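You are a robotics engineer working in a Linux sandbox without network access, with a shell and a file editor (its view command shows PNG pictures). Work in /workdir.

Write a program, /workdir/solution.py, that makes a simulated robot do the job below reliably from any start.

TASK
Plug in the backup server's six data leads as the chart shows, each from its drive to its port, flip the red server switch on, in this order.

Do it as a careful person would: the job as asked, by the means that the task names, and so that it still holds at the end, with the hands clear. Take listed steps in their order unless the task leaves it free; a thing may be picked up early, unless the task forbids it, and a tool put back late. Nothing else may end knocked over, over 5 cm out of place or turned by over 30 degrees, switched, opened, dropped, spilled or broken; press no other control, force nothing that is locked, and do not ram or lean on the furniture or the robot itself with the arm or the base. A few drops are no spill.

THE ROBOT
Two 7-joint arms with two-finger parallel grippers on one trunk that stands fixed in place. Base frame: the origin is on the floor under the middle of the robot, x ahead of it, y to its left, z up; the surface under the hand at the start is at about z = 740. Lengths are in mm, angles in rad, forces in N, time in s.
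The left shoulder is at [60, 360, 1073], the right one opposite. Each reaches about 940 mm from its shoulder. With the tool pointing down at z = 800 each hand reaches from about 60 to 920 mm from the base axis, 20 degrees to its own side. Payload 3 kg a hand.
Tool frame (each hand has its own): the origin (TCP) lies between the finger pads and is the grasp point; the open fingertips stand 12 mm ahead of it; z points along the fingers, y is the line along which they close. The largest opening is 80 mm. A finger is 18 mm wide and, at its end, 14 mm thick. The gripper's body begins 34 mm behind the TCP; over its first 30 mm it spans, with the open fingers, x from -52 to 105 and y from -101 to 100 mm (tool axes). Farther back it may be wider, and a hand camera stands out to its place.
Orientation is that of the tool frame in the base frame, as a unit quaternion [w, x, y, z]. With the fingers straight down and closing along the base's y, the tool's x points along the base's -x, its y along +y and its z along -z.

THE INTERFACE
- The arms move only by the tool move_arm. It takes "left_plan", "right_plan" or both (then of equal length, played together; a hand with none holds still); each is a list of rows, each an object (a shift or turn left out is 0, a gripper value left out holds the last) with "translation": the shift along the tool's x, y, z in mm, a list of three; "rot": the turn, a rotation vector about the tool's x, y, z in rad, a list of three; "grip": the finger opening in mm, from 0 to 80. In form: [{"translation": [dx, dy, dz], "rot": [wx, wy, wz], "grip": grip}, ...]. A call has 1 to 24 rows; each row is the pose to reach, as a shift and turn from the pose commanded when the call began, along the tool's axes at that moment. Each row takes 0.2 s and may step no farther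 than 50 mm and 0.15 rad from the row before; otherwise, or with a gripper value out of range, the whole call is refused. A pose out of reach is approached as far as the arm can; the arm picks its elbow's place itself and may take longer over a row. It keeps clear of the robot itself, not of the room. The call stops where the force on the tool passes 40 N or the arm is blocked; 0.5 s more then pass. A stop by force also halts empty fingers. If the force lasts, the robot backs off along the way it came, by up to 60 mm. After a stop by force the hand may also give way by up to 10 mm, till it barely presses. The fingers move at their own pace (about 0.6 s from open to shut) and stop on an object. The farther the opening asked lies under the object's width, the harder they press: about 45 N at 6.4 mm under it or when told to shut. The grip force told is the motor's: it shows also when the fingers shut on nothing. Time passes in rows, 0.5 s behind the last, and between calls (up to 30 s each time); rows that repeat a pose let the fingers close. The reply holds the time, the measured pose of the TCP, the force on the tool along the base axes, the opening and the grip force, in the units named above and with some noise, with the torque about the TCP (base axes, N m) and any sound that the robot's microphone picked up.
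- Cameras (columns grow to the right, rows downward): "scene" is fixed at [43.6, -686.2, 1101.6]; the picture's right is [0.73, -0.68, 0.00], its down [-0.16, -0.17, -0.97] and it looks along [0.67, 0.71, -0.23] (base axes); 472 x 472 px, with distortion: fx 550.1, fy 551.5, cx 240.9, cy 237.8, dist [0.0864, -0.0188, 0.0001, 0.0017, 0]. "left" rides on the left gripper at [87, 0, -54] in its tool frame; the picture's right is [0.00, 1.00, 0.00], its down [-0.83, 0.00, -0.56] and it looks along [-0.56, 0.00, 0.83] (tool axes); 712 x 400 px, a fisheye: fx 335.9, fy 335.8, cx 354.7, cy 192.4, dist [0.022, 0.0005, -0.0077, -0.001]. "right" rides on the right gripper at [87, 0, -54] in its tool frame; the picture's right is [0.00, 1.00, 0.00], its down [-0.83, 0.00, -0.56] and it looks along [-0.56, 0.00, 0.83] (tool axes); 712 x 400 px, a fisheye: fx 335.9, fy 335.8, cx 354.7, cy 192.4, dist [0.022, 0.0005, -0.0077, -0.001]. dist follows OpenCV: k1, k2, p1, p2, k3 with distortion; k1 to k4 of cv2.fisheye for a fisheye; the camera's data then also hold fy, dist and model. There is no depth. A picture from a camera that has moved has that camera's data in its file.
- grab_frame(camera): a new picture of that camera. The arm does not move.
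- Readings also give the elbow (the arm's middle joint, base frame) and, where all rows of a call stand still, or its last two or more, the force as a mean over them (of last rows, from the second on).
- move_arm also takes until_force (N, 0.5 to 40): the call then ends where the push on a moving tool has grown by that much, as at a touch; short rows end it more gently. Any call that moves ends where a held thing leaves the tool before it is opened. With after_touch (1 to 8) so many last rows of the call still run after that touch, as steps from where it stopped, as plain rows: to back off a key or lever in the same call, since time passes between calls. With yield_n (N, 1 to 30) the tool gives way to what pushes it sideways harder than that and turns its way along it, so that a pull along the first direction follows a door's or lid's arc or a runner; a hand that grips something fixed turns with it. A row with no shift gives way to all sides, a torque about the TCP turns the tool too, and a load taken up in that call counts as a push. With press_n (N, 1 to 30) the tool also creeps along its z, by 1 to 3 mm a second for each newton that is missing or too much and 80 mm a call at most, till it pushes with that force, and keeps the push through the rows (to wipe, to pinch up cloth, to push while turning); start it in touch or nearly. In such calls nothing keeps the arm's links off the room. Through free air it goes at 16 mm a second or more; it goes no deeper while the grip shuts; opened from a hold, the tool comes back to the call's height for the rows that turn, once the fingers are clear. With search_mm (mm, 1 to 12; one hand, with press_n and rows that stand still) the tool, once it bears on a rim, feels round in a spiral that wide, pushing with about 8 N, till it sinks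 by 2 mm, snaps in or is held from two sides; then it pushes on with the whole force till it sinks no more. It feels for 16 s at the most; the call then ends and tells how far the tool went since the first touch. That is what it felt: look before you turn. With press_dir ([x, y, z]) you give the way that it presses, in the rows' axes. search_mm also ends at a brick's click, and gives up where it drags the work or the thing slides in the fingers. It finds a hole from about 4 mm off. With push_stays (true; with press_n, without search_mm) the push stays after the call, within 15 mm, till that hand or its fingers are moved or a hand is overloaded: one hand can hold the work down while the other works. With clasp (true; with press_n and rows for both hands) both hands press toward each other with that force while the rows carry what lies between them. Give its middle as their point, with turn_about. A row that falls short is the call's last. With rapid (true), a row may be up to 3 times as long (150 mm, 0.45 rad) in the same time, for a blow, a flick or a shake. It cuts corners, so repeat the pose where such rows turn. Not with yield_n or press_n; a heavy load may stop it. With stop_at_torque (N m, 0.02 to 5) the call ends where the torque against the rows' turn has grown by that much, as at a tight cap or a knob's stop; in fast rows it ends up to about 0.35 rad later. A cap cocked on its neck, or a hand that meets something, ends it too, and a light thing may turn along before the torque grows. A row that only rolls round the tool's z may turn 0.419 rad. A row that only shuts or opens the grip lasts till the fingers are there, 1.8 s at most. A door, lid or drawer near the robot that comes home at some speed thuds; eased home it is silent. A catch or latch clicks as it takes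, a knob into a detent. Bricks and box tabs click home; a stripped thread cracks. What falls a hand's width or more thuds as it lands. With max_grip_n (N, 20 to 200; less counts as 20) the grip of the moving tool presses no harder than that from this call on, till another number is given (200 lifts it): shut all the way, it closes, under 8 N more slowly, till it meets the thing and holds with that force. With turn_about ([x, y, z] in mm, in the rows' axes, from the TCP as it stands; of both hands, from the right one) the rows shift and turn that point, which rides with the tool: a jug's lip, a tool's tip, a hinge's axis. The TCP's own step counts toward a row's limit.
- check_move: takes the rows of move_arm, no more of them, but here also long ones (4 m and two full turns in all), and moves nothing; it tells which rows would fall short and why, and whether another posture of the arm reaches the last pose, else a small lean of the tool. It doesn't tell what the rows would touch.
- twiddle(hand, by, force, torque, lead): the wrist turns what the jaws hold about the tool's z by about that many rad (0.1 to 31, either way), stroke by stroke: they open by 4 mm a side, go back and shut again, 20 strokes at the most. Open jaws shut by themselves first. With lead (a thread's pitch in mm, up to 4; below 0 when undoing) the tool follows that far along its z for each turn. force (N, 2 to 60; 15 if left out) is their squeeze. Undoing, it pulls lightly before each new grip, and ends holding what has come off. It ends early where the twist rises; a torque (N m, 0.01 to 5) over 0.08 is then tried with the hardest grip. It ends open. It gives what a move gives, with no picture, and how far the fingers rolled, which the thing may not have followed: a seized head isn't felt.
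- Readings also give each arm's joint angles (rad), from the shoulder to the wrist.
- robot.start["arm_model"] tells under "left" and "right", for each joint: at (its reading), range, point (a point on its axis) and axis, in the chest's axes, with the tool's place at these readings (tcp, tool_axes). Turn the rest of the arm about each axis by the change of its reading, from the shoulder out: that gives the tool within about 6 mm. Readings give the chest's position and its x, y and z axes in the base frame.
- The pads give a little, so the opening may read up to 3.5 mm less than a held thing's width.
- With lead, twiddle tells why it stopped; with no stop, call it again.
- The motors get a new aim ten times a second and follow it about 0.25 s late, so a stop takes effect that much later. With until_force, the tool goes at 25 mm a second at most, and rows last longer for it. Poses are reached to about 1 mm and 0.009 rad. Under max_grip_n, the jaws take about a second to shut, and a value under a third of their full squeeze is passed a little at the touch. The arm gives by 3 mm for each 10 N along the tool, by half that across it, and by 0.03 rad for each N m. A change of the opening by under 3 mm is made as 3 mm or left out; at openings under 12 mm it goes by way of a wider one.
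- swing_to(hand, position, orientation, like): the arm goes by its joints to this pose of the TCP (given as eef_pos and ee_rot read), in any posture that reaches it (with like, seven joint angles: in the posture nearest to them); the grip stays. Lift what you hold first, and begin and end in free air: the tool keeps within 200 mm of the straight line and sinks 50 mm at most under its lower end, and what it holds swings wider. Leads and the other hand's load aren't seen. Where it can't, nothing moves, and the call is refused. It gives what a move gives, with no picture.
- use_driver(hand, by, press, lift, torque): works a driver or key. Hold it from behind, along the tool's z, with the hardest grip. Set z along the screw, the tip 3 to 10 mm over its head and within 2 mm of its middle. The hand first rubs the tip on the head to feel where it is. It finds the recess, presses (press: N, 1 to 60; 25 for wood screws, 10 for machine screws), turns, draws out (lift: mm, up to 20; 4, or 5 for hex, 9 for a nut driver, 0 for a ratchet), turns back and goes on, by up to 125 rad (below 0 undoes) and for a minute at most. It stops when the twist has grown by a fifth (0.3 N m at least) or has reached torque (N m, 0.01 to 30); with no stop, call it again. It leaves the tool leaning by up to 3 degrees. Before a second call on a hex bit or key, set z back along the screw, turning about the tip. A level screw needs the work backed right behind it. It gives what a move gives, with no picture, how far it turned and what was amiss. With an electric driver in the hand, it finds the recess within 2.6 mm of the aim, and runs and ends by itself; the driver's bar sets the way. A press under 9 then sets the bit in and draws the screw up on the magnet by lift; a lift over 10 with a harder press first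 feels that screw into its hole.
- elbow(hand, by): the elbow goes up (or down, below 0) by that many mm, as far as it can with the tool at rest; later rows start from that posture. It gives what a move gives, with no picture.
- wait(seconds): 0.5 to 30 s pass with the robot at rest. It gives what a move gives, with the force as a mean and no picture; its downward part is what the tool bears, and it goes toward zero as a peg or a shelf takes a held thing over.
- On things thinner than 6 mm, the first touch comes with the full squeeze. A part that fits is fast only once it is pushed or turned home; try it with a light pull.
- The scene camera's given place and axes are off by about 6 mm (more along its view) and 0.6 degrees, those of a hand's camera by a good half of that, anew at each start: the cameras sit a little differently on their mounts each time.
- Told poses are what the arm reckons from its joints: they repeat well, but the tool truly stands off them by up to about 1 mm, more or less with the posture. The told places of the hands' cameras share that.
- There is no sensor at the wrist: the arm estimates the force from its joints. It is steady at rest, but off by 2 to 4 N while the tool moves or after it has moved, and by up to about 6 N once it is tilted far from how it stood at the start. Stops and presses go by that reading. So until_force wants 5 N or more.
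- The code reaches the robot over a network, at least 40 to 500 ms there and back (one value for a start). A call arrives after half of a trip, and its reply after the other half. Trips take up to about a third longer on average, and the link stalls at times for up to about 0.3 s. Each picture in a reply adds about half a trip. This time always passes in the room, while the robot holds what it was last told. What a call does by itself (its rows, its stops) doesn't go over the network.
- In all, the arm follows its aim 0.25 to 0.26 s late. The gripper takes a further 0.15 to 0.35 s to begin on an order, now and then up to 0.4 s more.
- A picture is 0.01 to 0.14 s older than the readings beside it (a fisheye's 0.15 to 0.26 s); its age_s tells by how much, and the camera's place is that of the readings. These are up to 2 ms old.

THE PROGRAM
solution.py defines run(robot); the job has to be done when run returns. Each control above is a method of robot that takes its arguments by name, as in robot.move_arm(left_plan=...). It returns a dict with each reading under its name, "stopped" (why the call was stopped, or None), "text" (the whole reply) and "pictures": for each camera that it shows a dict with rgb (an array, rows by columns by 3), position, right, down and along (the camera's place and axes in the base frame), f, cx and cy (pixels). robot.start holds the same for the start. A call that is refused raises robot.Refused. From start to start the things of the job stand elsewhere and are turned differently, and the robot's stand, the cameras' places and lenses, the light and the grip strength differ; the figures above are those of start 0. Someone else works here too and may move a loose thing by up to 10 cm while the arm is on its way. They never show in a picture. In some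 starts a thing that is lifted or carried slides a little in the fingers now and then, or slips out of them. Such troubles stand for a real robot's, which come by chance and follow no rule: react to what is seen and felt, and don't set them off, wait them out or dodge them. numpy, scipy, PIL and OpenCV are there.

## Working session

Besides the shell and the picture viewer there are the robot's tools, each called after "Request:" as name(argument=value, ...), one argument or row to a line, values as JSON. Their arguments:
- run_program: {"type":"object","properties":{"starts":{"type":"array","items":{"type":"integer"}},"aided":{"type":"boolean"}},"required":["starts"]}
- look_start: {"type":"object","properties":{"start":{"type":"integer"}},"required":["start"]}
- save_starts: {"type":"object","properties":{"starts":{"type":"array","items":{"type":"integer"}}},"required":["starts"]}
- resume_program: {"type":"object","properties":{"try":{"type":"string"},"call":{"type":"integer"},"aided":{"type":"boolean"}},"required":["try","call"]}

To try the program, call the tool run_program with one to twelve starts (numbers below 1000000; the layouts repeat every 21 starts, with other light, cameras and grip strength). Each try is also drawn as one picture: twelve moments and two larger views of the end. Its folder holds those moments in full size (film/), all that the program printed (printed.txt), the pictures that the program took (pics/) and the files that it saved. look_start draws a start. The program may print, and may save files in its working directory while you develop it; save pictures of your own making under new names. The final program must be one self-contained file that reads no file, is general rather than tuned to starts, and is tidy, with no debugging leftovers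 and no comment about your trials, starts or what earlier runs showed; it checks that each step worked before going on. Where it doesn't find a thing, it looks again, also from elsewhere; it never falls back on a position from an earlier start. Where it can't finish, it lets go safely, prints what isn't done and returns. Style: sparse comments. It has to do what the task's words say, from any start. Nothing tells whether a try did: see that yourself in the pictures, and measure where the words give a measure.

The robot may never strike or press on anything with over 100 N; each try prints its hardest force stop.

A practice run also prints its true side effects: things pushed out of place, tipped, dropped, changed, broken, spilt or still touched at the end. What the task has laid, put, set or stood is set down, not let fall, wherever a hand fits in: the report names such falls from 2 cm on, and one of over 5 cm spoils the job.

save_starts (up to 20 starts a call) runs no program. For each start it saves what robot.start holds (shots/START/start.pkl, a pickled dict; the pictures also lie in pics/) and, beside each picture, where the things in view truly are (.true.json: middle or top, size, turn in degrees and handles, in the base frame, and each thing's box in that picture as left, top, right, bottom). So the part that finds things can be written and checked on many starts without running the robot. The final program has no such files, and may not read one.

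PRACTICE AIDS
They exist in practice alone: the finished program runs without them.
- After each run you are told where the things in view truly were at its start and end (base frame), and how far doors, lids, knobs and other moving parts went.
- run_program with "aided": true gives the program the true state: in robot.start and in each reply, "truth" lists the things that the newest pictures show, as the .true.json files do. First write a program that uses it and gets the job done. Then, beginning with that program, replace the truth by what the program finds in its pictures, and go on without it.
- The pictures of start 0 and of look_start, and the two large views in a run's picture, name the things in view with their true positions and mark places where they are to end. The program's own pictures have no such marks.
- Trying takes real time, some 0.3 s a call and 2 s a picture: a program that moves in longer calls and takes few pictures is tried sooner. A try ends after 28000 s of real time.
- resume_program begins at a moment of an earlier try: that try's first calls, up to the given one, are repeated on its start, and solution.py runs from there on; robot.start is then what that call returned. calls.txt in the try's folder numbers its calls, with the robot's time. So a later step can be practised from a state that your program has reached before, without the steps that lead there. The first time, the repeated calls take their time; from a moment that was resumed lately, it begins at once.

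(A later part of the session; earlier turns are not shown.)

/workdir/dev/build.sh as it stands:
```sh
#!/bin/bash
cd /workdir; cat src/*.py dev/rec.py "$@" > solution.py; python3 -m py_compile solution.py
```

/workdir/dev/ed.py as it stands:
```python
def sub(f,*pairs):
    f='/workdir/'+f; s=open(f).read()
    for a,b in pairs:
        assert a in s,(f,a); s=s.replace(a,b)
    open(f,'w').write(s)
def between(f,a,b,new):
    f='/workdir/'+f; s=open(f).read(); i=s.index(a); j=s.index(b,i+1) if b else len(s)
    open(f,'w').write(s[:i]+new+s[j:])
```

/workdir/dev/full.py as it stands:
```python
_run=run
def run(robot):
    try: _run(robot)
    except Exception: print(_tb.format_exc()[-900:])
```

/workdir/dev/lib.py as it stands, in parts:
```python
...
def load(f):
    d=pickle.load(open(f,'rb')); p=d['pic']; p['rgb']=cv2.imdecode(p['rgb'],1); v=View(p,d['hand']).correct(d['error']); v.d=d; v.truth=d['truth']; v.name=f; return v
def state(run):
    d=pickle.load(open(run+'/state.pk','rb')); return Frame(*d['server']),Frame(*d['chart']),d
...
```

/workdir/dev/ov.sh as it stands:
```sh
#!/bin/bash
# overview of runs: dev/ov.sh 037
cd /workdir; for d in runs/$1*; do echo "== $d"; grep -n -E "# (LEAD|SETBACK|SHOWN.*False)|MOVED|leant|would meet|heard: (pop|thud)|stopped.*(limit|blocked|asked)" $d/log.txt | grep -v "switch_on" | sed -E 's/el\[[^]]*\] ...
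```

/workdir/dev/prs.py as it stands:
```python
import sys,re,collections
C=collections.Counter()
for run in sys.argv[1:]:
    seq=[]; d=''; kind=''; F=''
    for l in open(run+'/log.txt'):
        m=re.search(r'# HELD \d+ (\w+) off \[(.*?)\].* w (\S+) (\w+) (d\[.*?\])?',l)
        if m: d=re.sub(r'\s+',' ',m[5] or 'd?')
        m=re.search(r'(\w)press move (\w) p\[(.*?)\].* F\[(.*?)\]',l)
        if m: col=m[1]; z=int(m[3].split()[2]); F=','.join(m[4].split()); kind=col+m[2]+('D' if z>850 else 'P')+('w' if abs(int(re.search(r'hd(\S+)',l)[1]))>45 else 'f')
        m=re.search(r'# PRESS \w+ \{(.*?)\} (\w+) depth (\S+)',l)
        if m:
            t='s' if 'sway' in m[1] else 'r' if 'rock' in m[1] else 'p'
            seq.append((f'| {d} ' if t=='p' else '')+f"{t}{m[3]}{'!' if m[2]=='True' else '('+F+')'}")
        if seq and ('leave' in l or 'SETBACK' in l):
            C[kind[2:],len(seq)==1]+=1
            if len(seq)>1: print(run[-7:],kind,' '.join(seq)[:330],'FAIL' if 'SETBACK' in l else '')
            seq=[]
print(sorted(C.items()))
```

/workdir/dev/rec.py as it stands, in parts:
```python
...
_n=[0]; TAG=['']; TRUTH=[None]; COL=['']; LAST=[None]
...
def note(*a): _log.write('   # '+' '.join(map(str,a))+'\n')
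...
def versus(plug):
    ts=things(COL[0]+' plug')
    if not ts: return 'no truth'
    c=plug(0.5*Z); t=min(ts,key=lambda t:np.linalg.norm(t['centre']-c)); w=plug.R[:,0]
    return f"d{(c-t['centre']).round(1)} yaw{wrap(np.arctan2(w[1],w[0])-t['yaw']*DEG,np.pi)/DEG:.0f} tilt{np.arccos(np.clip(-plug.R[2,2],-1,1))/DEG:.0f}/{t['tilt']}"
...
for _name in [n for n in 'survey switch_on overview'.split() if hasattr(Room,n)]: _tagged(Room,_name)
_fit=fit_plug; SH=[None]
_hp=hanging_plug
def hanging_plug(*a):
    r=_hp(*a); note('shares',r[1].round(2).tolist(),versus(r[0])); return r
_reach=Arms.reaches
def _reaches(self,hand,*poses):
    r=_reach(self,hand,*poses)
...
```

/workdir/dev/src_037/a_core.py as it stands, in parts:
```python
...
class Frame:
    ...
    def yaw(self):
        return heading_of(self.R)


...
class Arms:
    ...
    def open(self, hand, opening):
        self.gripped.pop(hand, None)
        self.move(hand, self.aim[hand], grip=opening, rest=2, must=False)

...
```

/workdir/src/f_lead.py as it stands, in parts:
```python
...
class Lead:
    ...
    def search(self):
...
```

```bash
cd /workdir && cat > dev/t32.py <<'EOF'
import re,glob,numpy as np
rows=[]
for run in sorted(glob.glob('runs/02[78]_*')+glob.glob('runs/03[47]_*')):
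    first=True; col=''
    for l in open(run+'/log.txt'):
        if '# LEAD' in l: col=l.split()[-1]
        if '# HANG' in l: first=True
        m=re.search(r'# AROUND (\d+) moved \[(.*?)\] (?:d\[(.*?)\] yaw(\S+))?',l)
        if m and first:
            first=False; mv=np.array(m[2].split(),float); d=np.array(m[3].split(),float) if m[3] else None
            rows.append((run,m[1],col,mv,d,m[4]))
print(len(rows))
print(np.percentile([abs(r[3]) for r in rows],[50,90,97],axis=0))
for r in rows:
    if abs(r[3][0])>4.5 or abs(r[3][1])>2.5 or (r[4] is not None and np.linalg.norm(r[4])>5): print(*r)
EOF
python3 dev/t32.py
```

```text
372
[[ 1.4    0.2    0.3  ]
 [ 5.49   1.     1.09 ]
 [14.174  3.248  4.574]]
runs/027_start1 93 yellow [-6.7  1.3 -0.6] [-0.9  0.1 -0.6] 0
runs/027_start1 192 purple [-5.  -1.2  0.1] None None
runs/027_start10 127 yellow [-5.   0.7 -0.6] [ 0.9 -0.5 -1.8] 2
runs/027_start10 150 red [-5.5  1.9  3.1] [ 0.4 -1.9 -1.3] -45
runs/027_start10 204 white [-5.5  1.1  0.2] [ 0.5 -1.5  0.5] -0
runs/027_start12 77 yellow [ 1.2 -3.4 -1.8] [2.1 4.1 7.6] -18
runs/027_start12 83 yellow [-16.2  -0.1  -3.1] [ 1.  -5.1  0.3] -0
runs/027_start12 90 yellow [-15.2   0.3  -4.2] [ 1.4 -3.   0.2] -0
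runs/027_start12 97 yellow [-14.5  -0.8  -4.6] [ 1.4 -4.   0.4] 0
runs/027_start12 104 yellow [-14.5   0.4  -4.1] [ 1.5 -4.1 -0.2] 1
runs/027_start12 111 yellow [-15.3  -0.6  -4.4] [ 0.8 -3.6 -0.2] 0
runs/027_start12 118 yellow [-14.4   0.2  -4.2] [ 1.4 -4.6 -0.3] 1
runs/027_start12 189 purple [-5.   1.   0.5] None None
runs/027_start2 26 green [-4.7 -1.1  1.4] [0.1 2.5 0.2] -1
runs/027_start2 109 red [-5.7  0.7  0.2] [ 1.1  2.8 -0.2] -2
runs/027_start2 152 white [-5.1  0.2  0.3] [ 2.2 -0.6 -0.5] -2
runs/027_start2 159 white [-5.8 -0.5  0.2] [ 1.2 -1.5 -0.2] -2
runs/027_start2 166 white [-5.2  0.1 -0.4] [ 2.2 -0.9 -0.4] -2
runs/027_start2 173 white [-6.   0.9  0.1] [ 1.8 -1.3 -0.8] -1
runs/027_start5 56 blue [-5.4  0.7  0.8] [-2.1 -4.5 -1. ] -0
runs/027_start5 123 yellow [-5.4 -5.5 -7.5] [ 18.3 -22.8  10.1] -4
runs/027_start5 130 yellow [ 3.4 -2.5 -0. ] [ 30.9 -28.6   1.7] 11
runs/027_start5 135 yellow [ 2.9  0.6 -2.3] [ 19.7 -33.    6. ] -7
runs/027_start5 140 yellow [-0.1  0.9 -2.1] [ 16.9 -31.8   5. ] -5
runs/027_start5 146 yellow [-18.3  -3.4  -0.6] [ 17.8 -14.9  -9.1] 12
runs/027_start5 152 yellow [-0.5 -0.3  0.9] [ 15.5 -26.2   1.7] -1
runs/027_start5 169 red [-14.3  -0.6   0. ] [-1.4 -4.9 -0.8] 1
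runs/027_start5 176 red [-14.    0.1  -0.5] [-1.2 -5.3 -1. ] 1
runs/027_start5 183 red [-14.8   1.1  -0.1] [-1.6 -4.9 -1.2] 2
runs/027_start5 293 purple [-6.9  0.2  0.6] [-2.2 -5.6 -1.3] 1
runs/027_start9 29 green [-10.    0.2   1.2] [-2.1 -2.8 -0.5] 0
runs/027_start9 36 green [-5.5  0.1  0.3] [-1.5 -2.4 -0.9] -0
runs/027_start9 43 green [-6.8  0.9  0.1] [-2.  -2.4  0.2] -0
runs/027_start9 50 green [-7.9  0.6  0.5] [-1.9 -2.7 -0.5] -0
runs/027_start9 57 green [-7.6  0.  -0. ] [-1.9 -2.1 -0.2] 0
runs/027_start9 64 green [-7.5  0.1  0.4] [-2.5 -2.9 -0.3] 0
runs/027_start9 245 green [-9.  -0.7  0.3] [-2.5  2.8 -0.7] 2
runs/027_start9 252 green [-8.7 -0.1  0.4] [-2.4  2.4 -1.2] 2
runs/027_start9 259 green [-7.5  1.   0.8] [-1.6  0.9 -1.2] 0
runs/027_start9 266 green [-7.   0.7  0.7] [-1.3  0.1 -0.1] 1
runs/027_start9 273 green [-7.7 -0.   0.7] [-2.6  1.5 -1. ] 0
runs/027_start9 280 green [-7.6  0.4  0.1] [-2.3  1.8 -0.7] 1
runs/028_start12 176 purple [0.9 0.4 0.2] [ -62.2  -18.2 -312.7] 24
runs/028_start5 51 blue [-4.5 -0.1 -0. ] [-1.8 -5.9 -0.7] 2
runs/028_start9 165 purple [-3.  -0.1 -0.1] [ -61.5   28.4 -350.8] -6
runs/034_start0 176 purple [-7.   1.4  0.6] None None
runs/034_start6 180 purple [-5.6  0.2 -0.1] None None
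runs/034_start9 118 yellow [ 4.3  1.9 -4.8] [ -0.2 -56.8  11.9] 6
runs/034_start9 124 yellow [-0.2  3.8 -6.1] [  0.2 -50.8   8.1] 3
runs/034_start9 130 yellow [ 3.2  3.5 -4.8] [  0.  -52.2   8. ] 3
runs/034_start9 137 yellow [-6.2  4.1 -7.1] [  0.1 -43.5   5. ] 1
runs/034_start9 144 yellow [ 0.7  3.8 -5.6] [ -1.4 -48.6   6.9] 2
runs/034_start9 151 yellow [-6.6  3.8 -7.1] [ -2.  -41.7   4. ] 1
runs/034_start9 259 purple [-2.7  0.3  0.6] [ -59.4   35.  -347.7] -5
runs/034_start9 320 yellow [-3.8 -3.7 -1.3] [-1.6 51.3  2.2] -18
runs/034_start9 325 yellow [-12.4  -2.4  -8.4] [-0.3 38.4  1.9] -19
runs/034_start9 331 yellow [-16.1  -2.9  -6.3] [-0.7 37.  -2.2] -20
runs/034_start9 338 yellow [-16.   -3.3  -9.2] [-2.9 34.1 -0.7] -20
runs/034_start9 345 yellow [-14.2  -3.4  -7.9] [-2.8 35.5 -1.4] -19
runs/037_start11 174 purple [ 0.4 -0.   0.5] [ -61.8  -21.2 -315.1] 19
runs/037_start8 167 purple [0.7 0.2 0.1] [  58.3   11.7 -311.3] 22
runs/037_start9 161 white [-11.1   3.8   1.6] [  3.2 -12.9   2. ] 26
runs/037_start9 245 purple [-3.8  0.2 -0.2] [ -62.2   32.  -347.4] -5
```

```bash
cd /workdir && python3 - <<'EOF'
exec(open('dev/ed.py').read())
sub('dev/rec.py',("_fit=fit_plug; SH=[None]\n","""_fit=fit_plug
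def fit_plug(sights,*a,**k):
    r=_fit(sights,*a,**k)
    if len(sights)==4: note('NEAR',_n[0],r[1].round(2).tolist(),versus(r[0]))
    return r
"""))
sub('dev/prs.py',("'s' if 'sway' in m[1]","'s' if 'search' in m[1]"),("'r' if 'rock' in m[1]","'r' if '30' in m[1]"))
EOF
dev/build.sh dev/full.py
```

```text
(no output)
```

Request:
run_program(
  starts=[39,30,28,34,31,38,22,23],
  aided=true,
)

```text
start 39: the program ran to its end; ended at 1324 s after 726 calls; force stops 1, the hardest at 40 N; side effects: none; picture: runs/039_start39/film.png
truly, at the start (base frame, mm): red data lead middle [665.0, 176.0, 743.0]; red plug middle [566.0, 222.0, 746.0], turned -103.0 degrees; red plug middle [556.0, 176.0, 746.0], turned -103.0 degrees; yellow data lead middle [726.0, -412.0, 743.0]; yellow plug middle [642.0, -342.0, 746.0], turned -117.0 degrees; yellow plug middle [620.0, -385.0, 746.0], turned -117.0 degrees; green data lead middle [568.0, 239.0, 743.0]; green plug middle [462.0, 267.0, 746.0], turned -92.0 degrees; green plug middle [460.0, 219.0, 746.0], turned -92.0 degrees; blue data lead middle [597.0, -563.0, 743.0]; blue plug middle [525.0, -481.0, 746.0], turned -126.0 degrees; blue plug middle [497.0, -519.0, 746.0], turned -126.0 degrees; white data lead middle [672.0, 287.0, 743.0]; white plug middle [573.0, 334.0, 746.0], turned -103.0 degrees; white plug middle [562.0, 288.0, 746.0], turned -103.0 degrees; purple data lead middle [614.0, -234.0, 743.0]
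truly, at the end (base frame, mm): red data lead middle [655.0, 43.0, 839.0]; red plug middle [577.0, -2.0, 792.0], turned -178.0 degrees; red plug middle [712.0, 42.0, 870.0], turned 180.0 degrees; yellow data lead middle [681.0, -82.0, 877.0]; yellow plug middle [714.0, 2.0, 870.0], turned -179.0 degrees; yellow plug middle [579.0, -82.0, 792.0], turned 0.0 degrees; green data lead middle [642.0, -42.0, 851.0]; green plug middle [715.0, -38.0, 870.0], turned 180.0 degrees; green plug middle [575.0, 38.0, 792.0], turned 0.0 degrees; blue data lead middle [650.0, -99.0, 840.0]; blue plug middle [716.0, -78.0, 870.0], turned 3.0 degrees; blue plug middle [580.0, -162.0, 792.0], turned 3.0 degrees; white data lead middle [672.0, -37.0, 868.0]; white plug middle [577.0, -42.0, 792.0], turned -178.0 degrees; white plug middle [717.0, -118.0, 870.0], turned 3.0 degrees; purple data lead middle [668.0, -91.0, 885.0]
All six leads are plugged in, and the server is on.

start 30: the program ran to its end; ended at 1160 s after 731 calls; force stops 3, the hardest at 40 N; side effects: none; picture: runs/039_start30/film.png
truly, at the start (base frame, mm): red data lead middle [595.0, 103.0, 743.0]; red plug middle [488.0, 120.0, 746.0], turned -89.0 degrees; red plug middle [489.0, 72.0, 746.0], turned -89.0 degrees; yellow data lead middle [572.0, -307.0, 743.0]; yellow plug middle [483.0, -261.0, 746.0], turned -59.0 degrees; yellow plug middle [508.0, -302.0, 746.0], turned -59.0 degrees; green data lead middle [723.0, 321.0, 743.0]; green plug middle [625.0, 369.0, 746.0], turned -104.0 degrees; green plug middle [614.0, 322.0, 746.0], turned -104.0 degrees; blue data lead middle [724.0, -519.0, 743.0]; blue plug middle [624.0, -476.0, 746.0], turned -101.0 degrees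; blue plug middle [615.0, -523.0, 746.0], turned -101.0 degrees; white data lead middle [635.0, 247.0, 743.0]; white plug middle [526.0, 234.0, 746.0], turned -71.0 degrees; white plug middle [542.0, 189.0, 746.0], turned -71.0 degrees; purple data lead middle [742.0, -316.0, 743.0]
truly, at the end (base frame, mm): red data lead middle [743.0, -72.0, 895.0]; red plug middle [814.0, -14.0, 870.0], turned 164.0 degrees; red plug middle [671.0, -19.0, 792.0], turned 166.0 degrees; yellow data lead middle [738.0, -81.0, 851.0]; yellow plug middle [805.0, -53.0, 870.0], turned -16.0 degrees; yellow plug middle [651.0, -97.0, 792.0], turned -13.0 degrees; green data lead middle [738.0, -77.0, 842.0]; green plug middle [680.0, 19.0, 792.0], turned 164.0 degrees; green plug middle [795.0, -92.0, 870.0], turned -16.0 degrees; blue data lead middle [722.0, -119.0, 846.0]; blue plug middle [632.0, -175.0, 792.0], turned 168.0 degrees; blue plug middle [785.0, -130.0, 870.0], turned -13.0 degrees; white data lead middle [726.0, -117.0, 843.0]; white plug middle [776.0, -169.0, 870.0], turned -13.0 degrees; white plug middle [661.0, -58.0, 792.0], turned -14.0 degrees; purple data lead middle [709.0, -147.0, 856.0]
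truly, parts that move: red server switch turns from 0 (shut) to 26 (open) degrees: -0 at the start, -0 to -0 on the way, -0 at the end
All six leads are plugged in, and the server is on.

start 28: the program ran to its end; ended at 1067 s after 689 calls; force stops 0; side effects: none; picture: runs/039_start28/film.png
truly, at the start (base frame, mm): red data lead middle [593.0, 179.0, 743.0]; red plug middle [485.0, 196.0, 746.0], turned -86.0 degrees; red plug middle [488.0, 148.0, 746.0], turned -86.0 degrees; yellow data lead middle [613.0, -374.0, 743.0]; yellow plug middle [504.0, -358.0, 746.0], turned -86.0 degrees; yellow plug middle [508.0, -405.0, 746.0], turned -86.0 degrees; green data lead middle [694.0, 408.0, 743.0]; green plug middle [585.0, 399.0, 746.0], turned -73.0 degrees; green plug middle [600.0, 353.0, 746.0], turned -73.0 degrees; blue data lead middle [663.0, -546.0, 743.0]; blue plug middle [582.0, -472.0, 746.0], turned -120.0 degrees; blue plug middle [558.0, -514.0, 746.0], turned -120.0 degrees; white data lead middle [745.0, 239.0, 743.0]; white plug middle [654.0, 300.0, 746.0], turned -111.0 degrees; white plug middle [637.0, 255.0, 746.0], turned -111.0 degrees; purple data lead middle [561.0, -228.0, 743.0]
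truly, at the end (base frame, mm): red data lead middle [707.0, -18.0, 885.0]; red plug middle [755.0, 54.0, 870.0], turned -177.0 degrees; red plug middle [620.0, 8.0, 792.0], turned 2.0 degrees; yellow data lead middle [724.0, -71.0, 877.0]; yellow plug middle [757.0, 14.0, 870.0], turned -177.0 degrees; yellow plug middle [623.0, -72.0, 792.0], turned 1.0 degrees; green data lead middle [692.0, -10.0, 841.0]; green plug middle [617.0, 48.0, 792.0], turned -179.0 degrees; green plug middle [759.0, -26.0, 870.0], turned -179.0 degrees; blue data lead middle [694.0, -86.0, 839.0]; blue plug middle [761.0, -66.0, 870.0], turned 3.0 degrees; blue plug middle [626.0, -152.0, 792.0], turned 5.0 degrees; white data lead middle [700.0, -69.0, 840.0]; white plug middle [762.0, -106.0, 870.0], turned 4.0 degrees; white plug middle [621.0, -32.0, 792.0], turned 3.0 degrees; purple data lead middle [706.0, -149.0, 839.0]
All six leads are plugged in, and the server is on.

start 34: the program ran to its end; ended at 1187 s after 712 calls; force stops 0; side effects: none; picture: runs/039_start34/film.png
truly, at the start (base frame, mm): red data lead middle [602.0, 91.0, 743.0]; red plug middle [519.0, 163.0, 746.0], turned -119.0 degrees; red plug middle [496.0, 121.0, 746.0], turned -119.0 degrees; yellow data lead middle [623.0, -396.0, 743.0]; yellow plug middle [518.0, -366.0, 746.0], turned -93.0 degrees; yellow plug middle [515.0, -414.0, 746.0], turned -93.0 degrees; green data lead middle [537.0, 353.0, 743.0]; green plug middle [433.0, 321.0, 746.0], turned -60.0 degrees; green plug middle [456.0, 279.0, 746.0], turned -60.0 degrees; blue data lead middle [739.0, -629.0, 743.0]; blue plug middle [670.0, -543.0, 746.0], turned -128.0 degrees; blue plug middle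 [640.0, -581.0, 746.0], turned -128.0 degrees; white data lead middle [718.0, 298.0, 743.0]; white plug middle [609.0, 287.0, 746.0], turned -72.0 degrees; white plug middle [624.0, 242.0, 746.0], turned -72.0 degrees; purple data lead middle [578.0, -228.0, 743.0]
truly, at the end (base frame, mm): red data lead middle [751.0, -44.0, 871.0]; red plug middle [811.0, 25.0, 870.0], turned 176.0 degrees; red plug middle [672.0, -10.0, 792.0], turned -2.0 degrees; yellow data lead middle [771.0, -97.0, 877.0]; yellow plug middle [809.0, -15.0, 870.0], turned 178.0 degrees; yellow plug middle [669.0, -89.0, 792.0], turned -4.0 degrees; green data lead middle [741.0, -49.0, 845.0]; green plug middle [808.0, -54.0, 870.0], turned 176.0 degrees; green plug middle [673.0, 31.0, 792.0], turned -4.0 degrees; blue data lead middle [740.0, -114.0, 839.0]; blue plug middle [806.0, -95.0, 870.0], turned 0.0 degrees; blue plug middle [666.0, -169.0, 792.0], turned 0.0 degrees; white data lead middle [763.0, -49.0, 892.0]; white plug middle [670.0, -49.0, 792.0], turned 178.0 degrees; white plug middle [805.0, -134.0, 870.0], turned -3.0 degrees; purple data lead middle [744.0, -169.0, 845.0]
All six leads are plugged in, and the server is on.

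start 31: the program ran to its end; ended at 1409 s after 939 calls; force stops 1, the hardest at 40 N; side effects: none; picture: runs/039_start31/film.png
truly, at the start (base frame, mm): red data lead middle [553.0, 37.0, 743.0]; red plug middle [463.0, 99.0, 746.0], turned -110.0 degrees; red plug middle [445.0, 55.0, 746.0], turned -113.0 degrees; yellow data lead middle [542.0, -405.0, 743.0]; yellow plug middle [433.0, -392.0, 746.0], turned -84.0 degrees; yellow plug middle [438.0, -440.0, 746.0], turned -84.0 degrees; green data lead middle [558.0, 262.0, 743.0]; green plug middle [469.0, 326.0, 746.0], turned -113.0 degrees; green plug middle [450.0, 281.0, 746.0], turned -113.0 degrees; blue data lead middle [591.0, -560.0, 743.0]; blue plug middle [490.0, -518.0, 746.0], turned -100.0 degrees; blue plug middle [482.0, -565.0, 746.0], turned -100.0 degrees; white data lead middle [563.0, 152.0, 743.0]; white plug middle [478.0, 220.0, 746.0], turned -116.0 degrees; white plug middle [457.0, 177.0, 746.0], turned -116.0 degrees; purple data lead middle [556.0, -328.0, 743.0]
truly, at the end (base frame, mm): red data lead middle [699.0, -51.0, 880.0]; red plug middle [752.0, 24.0, 870.0], turned -176.0 degrees; red plug middle [617.0, -26.0, 792.0], turned 3.0 degrees; yellow data lead middle [724.0, -103.0, 877.0]; yellow plug middle [754.0, -16.0, 870.0], turned -177.0 degrees; yellow plug middle [623.0, -106.0, 792.0], turned 2.0 degrees; green data lead middle [689.0, -60.0, 852.0]; green plug middle [757.0, -56.0, 870.0], turned -177.0 degrees; green plug middle [614.0, 13.0, 792.0], turned 2.0 degrees; blue data lead middle [694.0, -118.0, 839.0]; blue plug middle [760.0, -96.0, 870.0], turned 5.0 degrees; blue plug middle [629.0, -186.0, 792.0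], turned 6.0 degrees; white data lead middle [699.0, -102.0, 840.0]; white plug middle [763.0, -136.0, 870.0], turned 5.0 degrees; white plug middle [620.0, -66.0, 792.0], turned 4.0 degrees; purple data lead middle [707.0, -112.0, 889.0]
All six leads are plugged in, and the server is on.

start 38: the program ran to its end; ended at 784 s after 422 calls; force stops 13, the hardest at 58 N; side effects: none; picture: runs/039_start38/film.png
truly, at the start (base frame, mm): red data lead middle [651.0, 130.0, 744.0]; red plug middle [574.0, 208.0, 746.0], turned -124.0 degrees; red plug middle [548.0, 168.0, 746.0], turned -123.0 degrees; yellow data lead middle [708.0, -391.0, 743.0]; yellow plug middle [609.0, -345.0, 746.0], turned -102.0 degrees; yellow plug middle [599.0, -392.0, 746.0], turned -102.0 degrees; green data lead middle [707.0, 401.0, 743.0]; green plug middle [606.0, 442.0, 746.0], turned -99.0 degrees; green plug middle [598.0, 395.0, 746.0], turned -99.0 degrees; blue data lead middle [719.0, -524.0, 743.0]; blue plug middle [622.0, -474.0, 746.0], turned -105.0 degrees; blue plug middle [610.0, -520.0, 746.0], turned -105.0 degrees; white data lead middle [589.0, 208.0, 743.0]; white plug middle [502.0, 274.0, 746.0], turned -115.0 degrees; white plug middle [482.0, 230.0, 746.0], turned -115.0 degrees; purple data lead middle [531.0, -152.0, 743.0]
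truly, at the end (base frame, mm): red data lead middle [437.0, 421.0, 744.0]; red plug middle [344.0, 527.0, 746.0], turned -124.0 degrees; red plug middle [353.0, 302.0, 746.0], turned -44.0 degrees; yellow data lead middle [696.0, -39.0, 846.0]; yellow plug middle [623.0, -78.0, 792.0], turned -174.0 degrees; yellow plug middle [751.0, 17.0, 870.0], turned -174.0 degrees; green data lead middle [689.0, -28.0, 844.0]; green plug middle [756.0, -23.0, 870.0], turned -175.0 degrees; green plug middle [610.0, 41.0, 792.0], turned 6.0 degrees; blue data lead middle [694.0, -69.0, 849.0]; blue plug middle [632.0, -158.0, 792.0], turned -172.0 degrees; blue plug middle [760.0, -63.0, 870.0], turned 7.0 degrees; white data lead middle [407.0, 468.0, 741.0]; white plug middle [376.0, 582.0, 690.0], turned -173.0 degrees; white plug middle [312.0, 344.0, 746.0], turned -48.0 degrees; purple data lead middle [531.0, -152.0, 743.0]
Not done: a swing ended early: stopped (left hand): the force on the tool passed its limit at 47 N (the readings are from after the stop); the commanded pose is now the measured one. The leads may be incomplete, and the server is not known to be on.

start 22: the program ran to its end; ended at 1213 s after 739 calls; force stops 0; side effects: none; picture: runs/039_start22/film.png
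truly, at the start (base frame, mm): red data lead middle [530.0, 175.0, 743.0]; red plug middle [429.0, 140.0, 746.0], turned -63.0 degrees; red plug middle [450.0, 97.0, 746.0], turned -63.0 degrees; yellow data lead middle [556.0, -221.0, 743.0]; yellow plug middle [448.0, -236.0, 746.0], turned -70.0 degrees; yellow plug middle [464.0, -281.0, 746.0], turned -70.0 degrees; green data lead middle [609.0, 414.0, 743.0]; green plug middle [535.0, 494.0, 746.0], turned -125.0 degrees; green plug middle [507.0, 455.0, 746.0], turned -125.0 degrees; blue data lead middle [622.0, -302.0, 743.0]; blue plug middle [516.0, -333.0, 746.0], turned -61.0 degrees; blue plug middle [539.0, -375.0, 746.0], turned -61.0 degrees; white data lead middle [576.0, 336.0, 743.0]; white plug middle [473.0, 375.0, 746.0], turned -97.0 degrees; white plug middle [468.0, 327.0, 746.0], turned -97.0 degrees; purple data lead middle [544.0, -151.0, 744.0]
truly, at the end (base frame, mm): red data lead middle [708.0, 53.0, 890.0]; red plug middle [745.0, 128.0, 870.0], turned -174.0 degrees; red plug middle [612.0, 73.0, 792.0], turned -174.0 degrees; yellow data lead middle [724.0, 4.0, 876.0]; yellow plug middle [749.0, 89.0, 870.0], turned -175.0 degrees; yellow plug middle [622.0, -7.0, 792.0], turned 5.0 degrees; green data lead middle [685.0, 42.0, 847.0]; green plug middle [754.0, 49.0, 870.0], turned -175.0 degrees; green plug middle [608.0, 112.0, 792.0], turned 5.0 degrees; blue data lead middle [694.0, -17.0, 836.0]; blue plug middle [759.0, 9.0, 870.0], turned 8.0 degrees; blue plug middle [631.0, -86.0, 792.0], turned 9.0 degrees; white data lead middle [710.0, 48.0, 887.0]; white plug middle [617.0, 33.0, 792.0], turned -171.0 degrees; white plug middle [763.0, -30.0, 870.0], turned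 7.0 degrees; purple data lead middle [697.0, -10.0, 889.0]
truly, parts that move: red server switch turns from 0 (shut) to 26 (open) degrees: -0 at the start, -0 to -0 on the way, -0 at the end
All six leads are plugged in, and the server is on.

start 23: the program ran to its end; ended at 1151 s after 726 calls; force stops 1, the hardest at 40 N; side effects: none; picture: runs/039_start23/film.png
truly, at the start (base frame, mm): red data lead middle [596.0, 181.0, 745.0]; red plug middle [487.0, 166.0, 746.0], turned -68.0 degrees; red plug middle [505.0, 121.0, 746.0], turned -69.0 degrees; yellow data lead middle [599.0, -449.0, 743.0]; yellow plug middle [506.0, -392.0, 746.0], turned -109.0 degrees; yellow plug middle [490.0, -437.0, 746.0], turned -109.0 degrees; green data lead middle [748.0, 328.0, 743.0]; green plug middle [640.0, 344.0, 746.0], turned -86.0 degrees; green plug middle [643.0, 296.0, 746.0], turned -86.0 degrees; blue data lead middle [657.0, -529.0, 743.0]; blue plug middle [550.0, -507.0, 746.0], turned -89.0 degrees; blue plug middle [550.0, -555.0, 746.0], turned -89.0 degrees; white data lead middle [628.0, 209.0, 743.0]; white plug middle [544.0, 279.0, 746.0], turned -116.0 degrees; white plug middle [522.0, 236.0, 746.0], turned -114.0 degrees; purple data lead middle [642.0, -323.0, 743.0]
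truly, at the end (base frame, mm): red data lead middle [698.0, 28.0, 840.0]; red plug middle [618.0, -14.0, 792.0], turned -179.0 degrees; red plug middle [756.0, 27.0, 870.0], turned 179.0 degrees; yellow data lead middle [694.0, -78.0, 849.0]; yellow plug middle [619.0, -94.0, 792.0], turned 178.0 degrees; yellow plug middle [756.0, -13.0, 870.0], turned 179.0 degrees; green data lead middle [690.0, -35.0, 840.0]; green plug middle [618.0, 26.0, 792.0], turned 178.0 degrees; green plug middle [757.0, -53.0, 870.0], turned 180.0 degrees; blue data lead middle [691.0, -111.0, 841.0]; blue plug middle [757.0, -93.0, 870.0], turned 1.0 degrees; blue plug middle [619.0, -174.0, 792.0], turned 2.0 degrees; white data lead middle [719.0, -50.0, 878.0]; white plug middle [619.0, -54.0, 792.0], turned -179.0 degrees; white plug middle [757.0, -133.0, 870.0], turned 1.0 degrees; purple data lead middle [706.0, -105.0, 887.0]
All six leads are plugged in, and the server is on.
```

```bash
cd /workdir; cp -r src dev/src_039; dev/ov.sh 039 40; python3 dev/prs.py runs/039*
```

```text
== runs/039_start22
15:green 128:blue 242:yellow 
276: 449.6 ypick move r p[ 456 -252  764] hd6 ln0 w25.1 F[-1  0  0]  stopped in row 2 (right hand): the force on the tool changed by as much as was asked
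369:red 483:white 616:purple 
700:1106.6 pto_drive move l p[ 448  -37 1250] hd150 ln0 w12.0 F[-2  0 -1]  left hand out of reach, approached as far as the arm can: row 1 (row 1: the arm would meet the other arm; short by 8.0 mm and 0.14 rad)
701:1106.6 pto_drive move r p[401  -8 937] hd138 ln63 w12.0 F[ 0  2 -1]  left hand out of reach, approached as far as the arm can: row 1 (row 1: the arm would meet the other arm; short by 8.0 mm and 0.14 rad)
702:   # SETBACK to_drive a move ended early: out of reach

== runs/039_start23
15:green 126:blue 243:yellow 
277: 431.1 ypick move r p[ 506 -392  764] hd-19 ln0 w25.4 F[0 0 0]  | stopped in row 2 (right hand): the force on the tool passed its limit at 40 N 
368:red 478:white 611:purple 
== runs/039_start28
15:green 126:blue 240:yellow 343:red 452:white 568:purple 
== runs/039_start30
15:green 130:blue 250:yellow 
360: 558.2 ypress move r p[647 -96 809] hd-14 ln45 w11.5 F[3 2 3]  | stopped in row 3 (right hand): the force on the tool passed its limit at 40 N 
369:red 483:white 606:purple 
715:1107.9 ppress move l p[ 637 -134  799] hd-14 ln48 w11.5 F[1 2 1]  the left tool went since the first touch: [1.3, -0.5, -8.8] | heard: snap | | stopped in row 8 (left hand): the force on the tool passed its

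== runs/039_start31
15:green 
100:   # SETBACK hanging the hanging green plug was not seen
151:blue 264:yellow 
300: 452.9 ypick move r p[ 435 -415  764] hd1 ln0 w25.2 F[ 1 -1  1]  stopped in row 2 (right hand): the force on the tool changed by as much as was asked
382:   # SETBACK to_drive the plug slipped out of the right hand
424:   # SETBACK to_drive the plug slipped out of the right hand
494:red 
511: 745.8 rdraw_out move l p[379 218 764] hd-19 ln20 w16.2 F[-2  1  1]  stopped in row 12 (left hand): the force on the tool changed by as much as was asked
626:white 
664:1005.2 wpick move l p[480 222 765] hd-25 ln0 w25.2 F[0 0 2]  | stopped in row 2 (left hand): the force on the tool passed its limit at 40 N 
668:1010.0 wpick move l p[508 210 759] hd-25 ln1 w15.1 F[0 0 3]  | stopped in row 3 (left hand): the force on the tool changed by as much as was asked
670:   # SETBACK pick the white plug was not taken
686:1047.5 wpick move l p[470 199 764] hd-30 ln0 w25.2 F[0 0 2]  | stopped in row 3 (left hand): the force on the tool changed by as much as was asked
802:purple 
== runs/039_start34
15:green 126:blue 237:yellow 344:red 
357: 564.0 rdraw_out move l p[428 223 763] hd-29 ln20 w16.1 F[1 0 2]  stopped in row 8 (left hand): the force on the tool changed by as much as was asked
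478:white 596:purple 
== runs/039_start38
15:green 128:blue 241:yellow 339:red 
352: 625.3 rdraw_out move l p[466 222 764] hd-33 ln20 w15.8 F[0 2 3]  stopped in row 8 (left hand): the force on the tool changed by as much as was asked
360: 649.4 rdraw_out move l p[375 280 762] hd-33 ln15 w15.8 F[1 0 0]  | stopped in row 10 (left hand): the force on the tool passed its limit at 40 N 
363: 663.2 rdraw_out move l p[349 297 765] hd-33 ln20 w15.8 F[0 2 2]  | stopped in row 15 (left hand): the force on the tool changed by as much as was asked
364: 664.4 rdraw_out move l p[352 295 764] hd-33 ln15 w15.8 F[0 0 0]  | stopped in row 3 (left hand): the force on the tool passed its limit at 40 N 
371:   # SETBACK draw_out the red lead is stuck under the server
391: 748.4 rhoist move l p[393 568 837] hd-70 ln21 w16.6 F[ 3  0 -6]  | stopped in row 6 (left hand): the force on the tool passed its limit at 40 N 
392:   # SETBACK hoist a move ended early: stopped in row 6 (left hand): the force on the tool passed its limit at 40 N 
393: 749.5 rwithdraw move l p[391 566 837] hd-70 ln20 w16.6 F[ 2  3 -5]  | stopped in row 2 (left hand): the force on the tool passed its limit at 48 N 
397: 755.1 rhoist move l p[386 564 838] hd-71 ln21 w16.6 F[ 1  3 -6]  | stopped in row 2 (left hand): the force on the tool passed its limit at 47 N 
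398:   # SETBACK hoist a move ended early: stopped in row 2 (left hand): the force on the tool passed its limit at 47 N 
399: 756.2 rwithdraw move l p[382 562 838] hd-71 ln20 w16.6 F[-2  4 -4]  | stopped in row 2 (left hand): the force on the tool passed its limit at 52 N 
403: 761.7 rhoist move l p[377 560 838] hd-72 ln21 w16.6 F[ 4  2 -7]  | stopped in row 2 (left hand): the force on the tool passed its limit at 58 N 
404:   # SETBACK hoist a move ended early: stopped in row 2 (left hand): the force on the tool passed its limit at 58 N 
405: 762.8 rwithdraw move l p[374 557 839] hd-72 ln20 w16.6 F[ 2  3 -5]  | stopped in row 2 (left hand): the force on the tool passed its limit at 40 N 
409: 768.4 rhoist move l p[370 555 840] hd-72 ln21 w16.6 F[ 2  2 -2]  | stopped in row 2 (left hand): the force on the tool passed its limit at 40 N 
410:   # SETBACK hoist a move ended early: stopped in row 2 (left hand): the force on the tool passed its limit at 40 N 
411: 769.5 rwithdraw move l p[366 553 841] hd-73 ln21 w16.6 F[ 4  2 -3]  | stopped in row 2 (left hand): the force on the tool passed its limit at 40 N 
415: 774.9 rhoist move l p[362 551 842] hd-74 ln22 w16.6 F[ 4  1 -5]  | stopped in row 2 (left hand): the force on the tool passed its limit at 40 N 
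416:   # SETBACK hoist a move ended early: stopped in row 2 (left hand): the force on the tool passed its limit at 40 N 
417: 776.0 rset_down move l p[364 542 844] hd-73 ln21 w16.6 F[ 0  2 -3]  | stopped in row 2 (left hand): the force on the tool passed its limit at 40 N 
418: 778.0 rset_down move l p[366 525 841] hd-70 ln20 w16.6 F[ 1  6 -1]  | stopped in row 2 (left hand): the force on the tool changed by as much as was asked
419: 779.8 rset_down move l p[366 526 840] hd-70 ln20 w50.4 F[2 7 0]  heard: thud | 
421: 782.5 rrise move l p[365 526 843] hd-70 ln20 w50.4 F[ 2  5 -3]  | stopped in row 1 (left hand): the force on the tool changed by as much as was asked
422: 783.9 rrise swin l p[375 522 848] hd-66 ln17 w50.4 F[ 2  6 -1]  | stopped (left hand): the force on the tool passed its limit at 47 N 
423:   # SETBACK rise a swing ended early: stopped (left hand): the force on the tool passed its limit at 47 N 

== runs/039_start39
15:green 124:blue 241:yellow 350:red 495:white 617:purple 
start22 glDw | d[ 0.3 0.5 -0.6] p4.4(1,-1,9) s9.8! 
start22 blPf | d[ 2.4 1.1 -1. ] p0.9(3,-2,10) s9.8! 
start22 rlDw | d[ 0.6 -0.4 -0.8] p5.6(1,-1,10) s9.8! 
start22 plPf | d? p0.4(3,-4,6) s9.2! 
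start23 brDw | d[-1.3 0. -0.4] p3.5(-2,-1,6) s10.2! 
start23 blPf | d[ 1.7 0.7 -0.8] p0.6(0,0,10) s9.7! 
start23 wrDw | d[-0.9 -0.8 -1. ] p3.8(1,0,5) s9.7! 
start23 wlPf | d[-1.8 -0.3 -1.2] p1.0(2,2,7) s9.9! 
start23 prDw | d? p3.3(-2,-2,5) s10.1! 
start28 blPf | d[ 2.9 0.4 -0.4] p0.5(0,0,10) s10.0! 
start28 yrPf | d[-4.1 0.3 -2.1] p0.8(2,1,10) s9.7! 
start28 plPf | d? p0.4(2,-1,10) s9.7! 
start30 glDf | d[ 2.8 -1.2 0. ] p0.7(2,3,14) s9.5! 
start30 blPf | d[ 3.2 -0.7 -0.4] p0.5(1,2,11) s9.5! 
start30 yrPf | d[-2.9 0.7 -0.6] p1.2(3,1,3) s9.8! 
start30 plPf | d? p1.4(5,1,10) s10.1! 
start31 blPf | d[ 1.7 0.3 -0.3] p0.6(2,0,12) s10.2! 
start31 plPf | d? p0.9(2,0,12) s10.0! 
start34 yrPf | d[ 1.8 -0.9 -0.9] p0.9(0,2,9) s9.4! 
start34 rrPf | d[-1.3 -0.9 -0.1] p4.5(-4,2,10) s5.2(-7,0,7) r7.6(-5,0,13) r8.7! 
start38 grPf | d[ 1.6 0.8 -0.2] p-0.1(0,-2,8) s9.0! 
start38 blPf | d[ 0.9 1.3 -0.8] p0.7(0,0,12) s9.6! 
start39 brDw | d[ 0.4 -0.7 -0.6] p3.5(2,3,3) s8.4! 
start39 blPf | d[2.7 0.6 0.2] p0.4(1,-2,10) s9.6! 
start39 yrPf | d[-2.3 0.7 -0.5] p-0.0(2,3,7) s8.8! 
start39 rlDw | d[-0.3 -1. -0.9] p6.0(1,-3,9) s6.1(-1,-1,6) r6.2(0,-2,14) r10.0! 
start39 rrPf | d[-0.1 1. -0.2] p-0.6(0,2,8) s-0.4(0,6,7) | d[ 0.1 0.5 -1.3] p-0.6(0,3,11) s-0.0(0,1,7) | d[ 1.7 0.8 -0.9] p5.8(1,4,7) s5.8(0,1,6) r8.2! 
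start39 wrDw | d[ 0.5 -3.1 -1.2] p5.1(0,-2,4) s9.2! 
start39 wlPf | d[1.4 0.5 0.1] p0.1(1,-1,8) s9.2! 
start39 prDw | d? p2.1(1,1,6) s8.7! 
start39 plPf | d? p0.7(3,-1,9) s9.5! 
[(('Df', False), 1), (('Df', True), 3), (('Dw', False), 9), (('Dw', True), 32), (('Pf', False), 21), (('Pf', True), 24)]
```

```bash
cd /workdir && sed -n 339,393p runs/039_start38/log.txt | sed -E 's/stops so far[^|]*//; s/; the commanded pose.*//; s/el\[[^]]*\]//; s/\(the readings[^)]*\)//' | cut -c1-220; ls runs/039_start38/*_r*.pk | tr '\n' ' '; python3 -c "
import pickle;d=pickle.load(open('runs/039_start38/state.pk','rb'));print(d['server'][0])"
```

```text
   # LEAD red
 602.7 rpick swin l p[ 470  350 1070] hd-0 ln8 w30.2 F[1 2 0]  q[ 0.  -0.3  0.   2.4  0.   1.2  0. ] 
 603.7 rpick swin r p[ 470 -407 1070] hd-0 ln8 w25.9 F[-2  1  0]  q[-0.1 -0.3 -0.   2.4 -0.   1.2 -0.1] 
   # TABLE 90 [(1.0, [549.0, 167.0], 'd[ 0.6 -0.9  0.1] yaw-0 tilt90/90'), (0.97, [576.0, 206.0], 'd[ 1.1 -1.2  0.1] yaw1 tilt90/88')]
   # TABLE 91 [(0.92, [548.0, 165.0], 'd[-0.8 -2.9  0.1] yaw-2 tilt90/90'), (0.88, [574.0, 205.0], 'd[-0.5 -2.3  0.1] yaw-1 tilt90/88')]
 608.7 rpick swin l p[ 549  166 1040] hd-33 ln0 w30.2 F[ 0  2 -1]  q[ 0.3 -0.   0.   2.2  0.   1.  -0.2] 
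 610.1 rpick move l p[ 549  167 1040] hd-33 ln0 w25.2 F[0 3 0]  q[ 0.3 -0.   0.   2.2  0.   1.  -0.2] 
 612.3 rpick move l p[549 167 835] hd-33 ln0 w25.2 F[0 1 0]  q[ 0.3  0.3  0.   2.3 -0.   0.5 -0.2] 
   # TABLE 92 [(0.96, [574.0, 209.0], 'd[-0.1  1.   0.6] yaw-1 tilt90/88'), (0.93, [548.0, 169.0], 'd[-0.2  1.1  0.7] yaw0 tilt90/90')]
 615.4 rpick move l p[548 169 777] hd-33 ln0 w25.2 F[0 3 2]  q[ 0.3  0.5  0.   2.3 -0.   0.4 -0.2] 
 617.6 rpick move l p[548 169 756] hd-33 ln0 w25.2 F[-1  2  3]  q[ 0.3  0.5  0.   2.3 -0.   0.3 -0.2] 
 619.2 rpick move l p[549 169 756] hd-33 ln0 w15.8 F[0 3 4]  q[ 0.3  0.5  0.   2.3 -0.   0.3 -0.2] 
 620.2 rdraw_out move l p[548 169 762] hd-33 ln0 w15.8 F[ 0  0 -1]  q[ 0.3  0.5  0.   2.3 -0.   0.3 -0.2] 
 625.3 rdraw_out move l p[466 222 764] hd-33 ln20 w15.8 F[0 2 3]  q[ 0.4  0.4 -0.1  2.4 -0.1  0.7 -0.2] stopped in row 8 (left hand): the force on the tool changed by as much as was asked
 626.7 rdraw_out move l p[476 215 763] hd-33 ln0 w15.8 F[-1  0  1]  q[ 0.3  0.4  0.   2.6 -0.   0.2 -0.2] 
 630.9 rdraw_out swin r p[ 564   86 1022] hd-174 ln0 w25.9 F[ 0 -1 -1]  q[ 0.7  0.4  0.1  1.6 -0.   1.1 -2.5] 
 632.3 rdraw_out move r p[ 564   85 1021] hd-174 ln0 w11.9 F[ 0 -1 -1]  q[ 0.7  0.4  0.1  1.6 -0.   1.1 -2.5] 
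 634.7 rdraw_out move r p[563  85 801] hd-174 ln0 w11.9 F[-2  0 -1]  q[ 0.7  0.7  0.1  1.7 -0.1  0.7 -2.5] 
 636.9 rdraw_out move r p[563  85 781] hd-174 ln0 w11.9 F[-4  1 -1]  q[ 0.7  0.8  0.1  1.7 -0.1  0.7 -2.5] 
 638.7 rdraw_out move r p[563  85 782] hd-174 ln0 w4.0 F[-4  0 -1]  q[ 0.7  0.8  0.1  1.7 -0.1  0.7 -2.5] 
 643.5 rdraw_out move r p[571  85 815] hd-174 ln7 w4.0 F[  0  -2 -22]  q[ 0.6  0.8  0.1  1.6 -0.   0.9 -2.5] 
 649.4 rdraw_out move l p[375 280 762] hd-33 ln15 w15.8 F[1 0 0]  q[ 0.4  0.3 -0.1  2.8 -0.1  0.4 -0.2] | stopped in row 10 (left hand): the force on the tool passed its limit at 40 N 
 650.6 rdraw_out move l p[386 274 763] hd-33 ln0 w15.8 F[ 0  1 -1]  q[ 0.2  0.3  0.   2.9 -0.1 -0.  -0.3] 
 653.4 rdraw_out move r p[574  87 833] hd-174 ln10 w0.0 F[-3 -1  1]  q[ 0.6  0.8  0.1  1.5 -0.   1.  -2.6] | stopped in row 11 (right hand): the held thing left the tool
 663.2 rdraw_out move l p[349 297 765] hd-33 ln20 w15.8 F[0 2 2]  q[ 0.4  0.2 -0.1  2.8 -0.2  0.4 -0.1] | stopped in row 15 (left hand): the force on the tool changed by as much as was asked
 664.4 rdraw_out move l p[352 295 764] hd-33 ln15 w15.8 F[0 0 0]  q[ 0.4  0.2 -0.1  2.8 -0.2  0.3 -0.2] | stopped in row 3 (left hand): the force on the tool passed its limit at 40 N 
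 668.4 rdraw_out move r p[568  86 802] hd-174 ln4 w0.0 F[-2  0  2]  q[ 0.6  0.8  0.1  1.6 -0.1  0.8 -2.5] 
 672.2 rdraw_out move r p[564  86 787] hd-174 ln1 w0.0 F[-6 -5 16]  q[ 0.6  0.8  0.1  1.7 -0.1  0.7 -2.5] 
 675.0 rdraw_out move r p[564  86 787] hd-174 ln1 w11.9 F[-2  1  0]  q[ 0.6  0.8  0.1  1.7 -0.1  0.7 -2.5] 
 687.9 rrise move r p[ 562   85 1070] hd-174 ln1 w11.9 F[-3  0 -1]  q[ 0.6  0.4  0.1  1.6 -0.1  1.2 -2.5] 
 692.0 rrise swin r p[ 470 -408 1070] hd-0 ln8 w11.9 F[-1  2  0]  q[-0.1 -0.3 -0.   2.4 -0.   1.2 -0.1] 
 693.9 rdraw_out move l p[352 295 764] hd-33 ln15 w25.9 F[0 2 0]  q[ 0.4  0.2 -0.1  2.8 -0.2  0.3 -0.2] 
   # SETBACK draw_out the red lead is stuck under the server
 695.3 rwithdraw move l p[352 295 764] hd-33 ln15 w29.9 F[0 2 0]  q[ 0.4  0.2 -0.1  2.8 -0.2  0.3 -0.2] 
 711.1 rrise move l p[ 366  350 1070] hd-33 ln15 w29.9 F[2 0 0]  q[ 0.3 -0.6 -0.2  2.6 -0.2  1.4 -0.3] 
 712.6 rrise swin l p[ 471  350 1070] hd0 ln8 w29.9 F[ 0 -1  0]  q[ 0.  -0.3 -0.   2.4  0.   1.2  0. ] 
 714.4 rwithdraw move r p[ 470 -408 1070] hd-0 ln8 w29.9 F[0 1 1]  q[-0.1 -0.3 -0.   2.4 -0.   1.2 -0.1] 
 716.0 rrise move r p[ 470 -408 1070] hd-0 ln8 w29.9 F[0 1 1]  q[-0.1 -0.3 -0.   2.4 -0.   1.2 -0.1] 
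 717.0 rrise swin r p[ 470 -408 1070] hd-0 ln8 w29.9 F[0 1 1]  q[-0.1 -0.3 -0.   2.4 -0.   1.2 -0.1] 
 718.3 rpick swin l p[ 470  350 1070] hd-0 ln8 w29.9 F[-1 -1  1]  q[ 0.  -0.3 -0.   2.4  0.   1.2  0. ] 
 719.3 rpick swin r p[ 470 -408 1070] hd-0 ln8 w29.9 F[0 1 1]  q[-0.1 -0.3 -0.   2.4 -0.   1.2 -0.1] 
   # TABLE 93 [(0.95, [494.0, 302.0], 'd[-0.3 -0.7  0.1] yaw-2 tilt90/89'), (0.78, [354.0, 294.0], 'd[0.3 0.  0. ] yaw-0 tilt90/90')]
   # TABLE 94 []
 724.8 rpick swin l p[ 494  301 1040] hd-70 ln0 w29.9 F[0 1 0]  q[ 0.1 -0.3 -0.   2.5 -0.   1.  -1.1] 
 726.2 rpick move l p[ 494  302 1040] hd-69 ln0 w24.8 F[2 1 1]  q[ 0.1 -0.3 -0.   2.5 -0.   1.  -1.1] 
 728.4 rpick move l p[494 302 835] hd-69 ln0 w24.8 F[0 2 2]  q[ 0.1  0.2 -0.   2.6  0.   0.4 -1.1] 
   # TABLE 95 [(0.93, [353.0, 296.0], 'd[0. 2. 0.] yaw-0 tilt90/90'), (0.92, [494.0, 303.0], 'd[-0.4  0.7  0.5] yaw-2 tilt90/89')]
 731.3 rpick move l p[494 304 778] hd-69 ln0 w24.8 F[0 1 0]  q[ 0.1  0.4 -0.   2.6  0.   0.2 -1.1] 
 733.1 rpick move l p[494 303 755] hd-69 ln0 w24.8 F[1 2 0]  q[ 0.1  0.4  0.   2.6 -0.   0.2 -1.1] 
 735.1 rpick move l p[493 303 755] hd-69 ln0 w17.6 F[0 0 0]  q[ 0.1  0.4 -0.   2.6 -0.   0.2 -1.1] 
 736.1 rdraw_out move l p[494 303 763] hd-69 ln0 w17.6 F[2 3 0]  q[ 0.1  0.4 -0.   2.6 -0.   0.2 -1.1] 
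 746.5 rdraw_out move l p[410 528 763] hd-70 ln20 w16.9 F[4 0 2]  q[ 0.3  0.4 -0.7  2.7 -0.6  0.2 -1. ] 
 748.4 rhoist move l p[393 568 837] hd-70 ln21 w16.6 F[ 3  0 -6]  q[ 0.4  0.1 -0.9  2.7 -0.8  0.4 -1. ] | stopped in row 6 (left hand): the force on the tool passed its limit at 40 N 
   # SETBACK hoist a move ended early: stopped in row 6 (left hand): the force on the tool passed its limit at 40 N 
 749.5 rwithdraw move l p[391 566 837] hd-70 ln20 w16.6 F[ 2  3 -5]  q[ 0.4  0.1 -0.9  2.7 -0.7  0.4 -1.1] | stopped in row 2 (left hand): the force on the tool passed its limit at 48 N 
runs/039_start38/090l_rsearch.pk runs/039_start38/091r_rsearch.pk runs/039_start38/092l_rpick.pk runs/039_start38/093l_rsearch.pk runs/039_start38/094r_rsearch.pk runs/039_start38/095l_rpick.pk [ 6.21568932e+02 -5.67508507e+01  6.11433835e-02]
```

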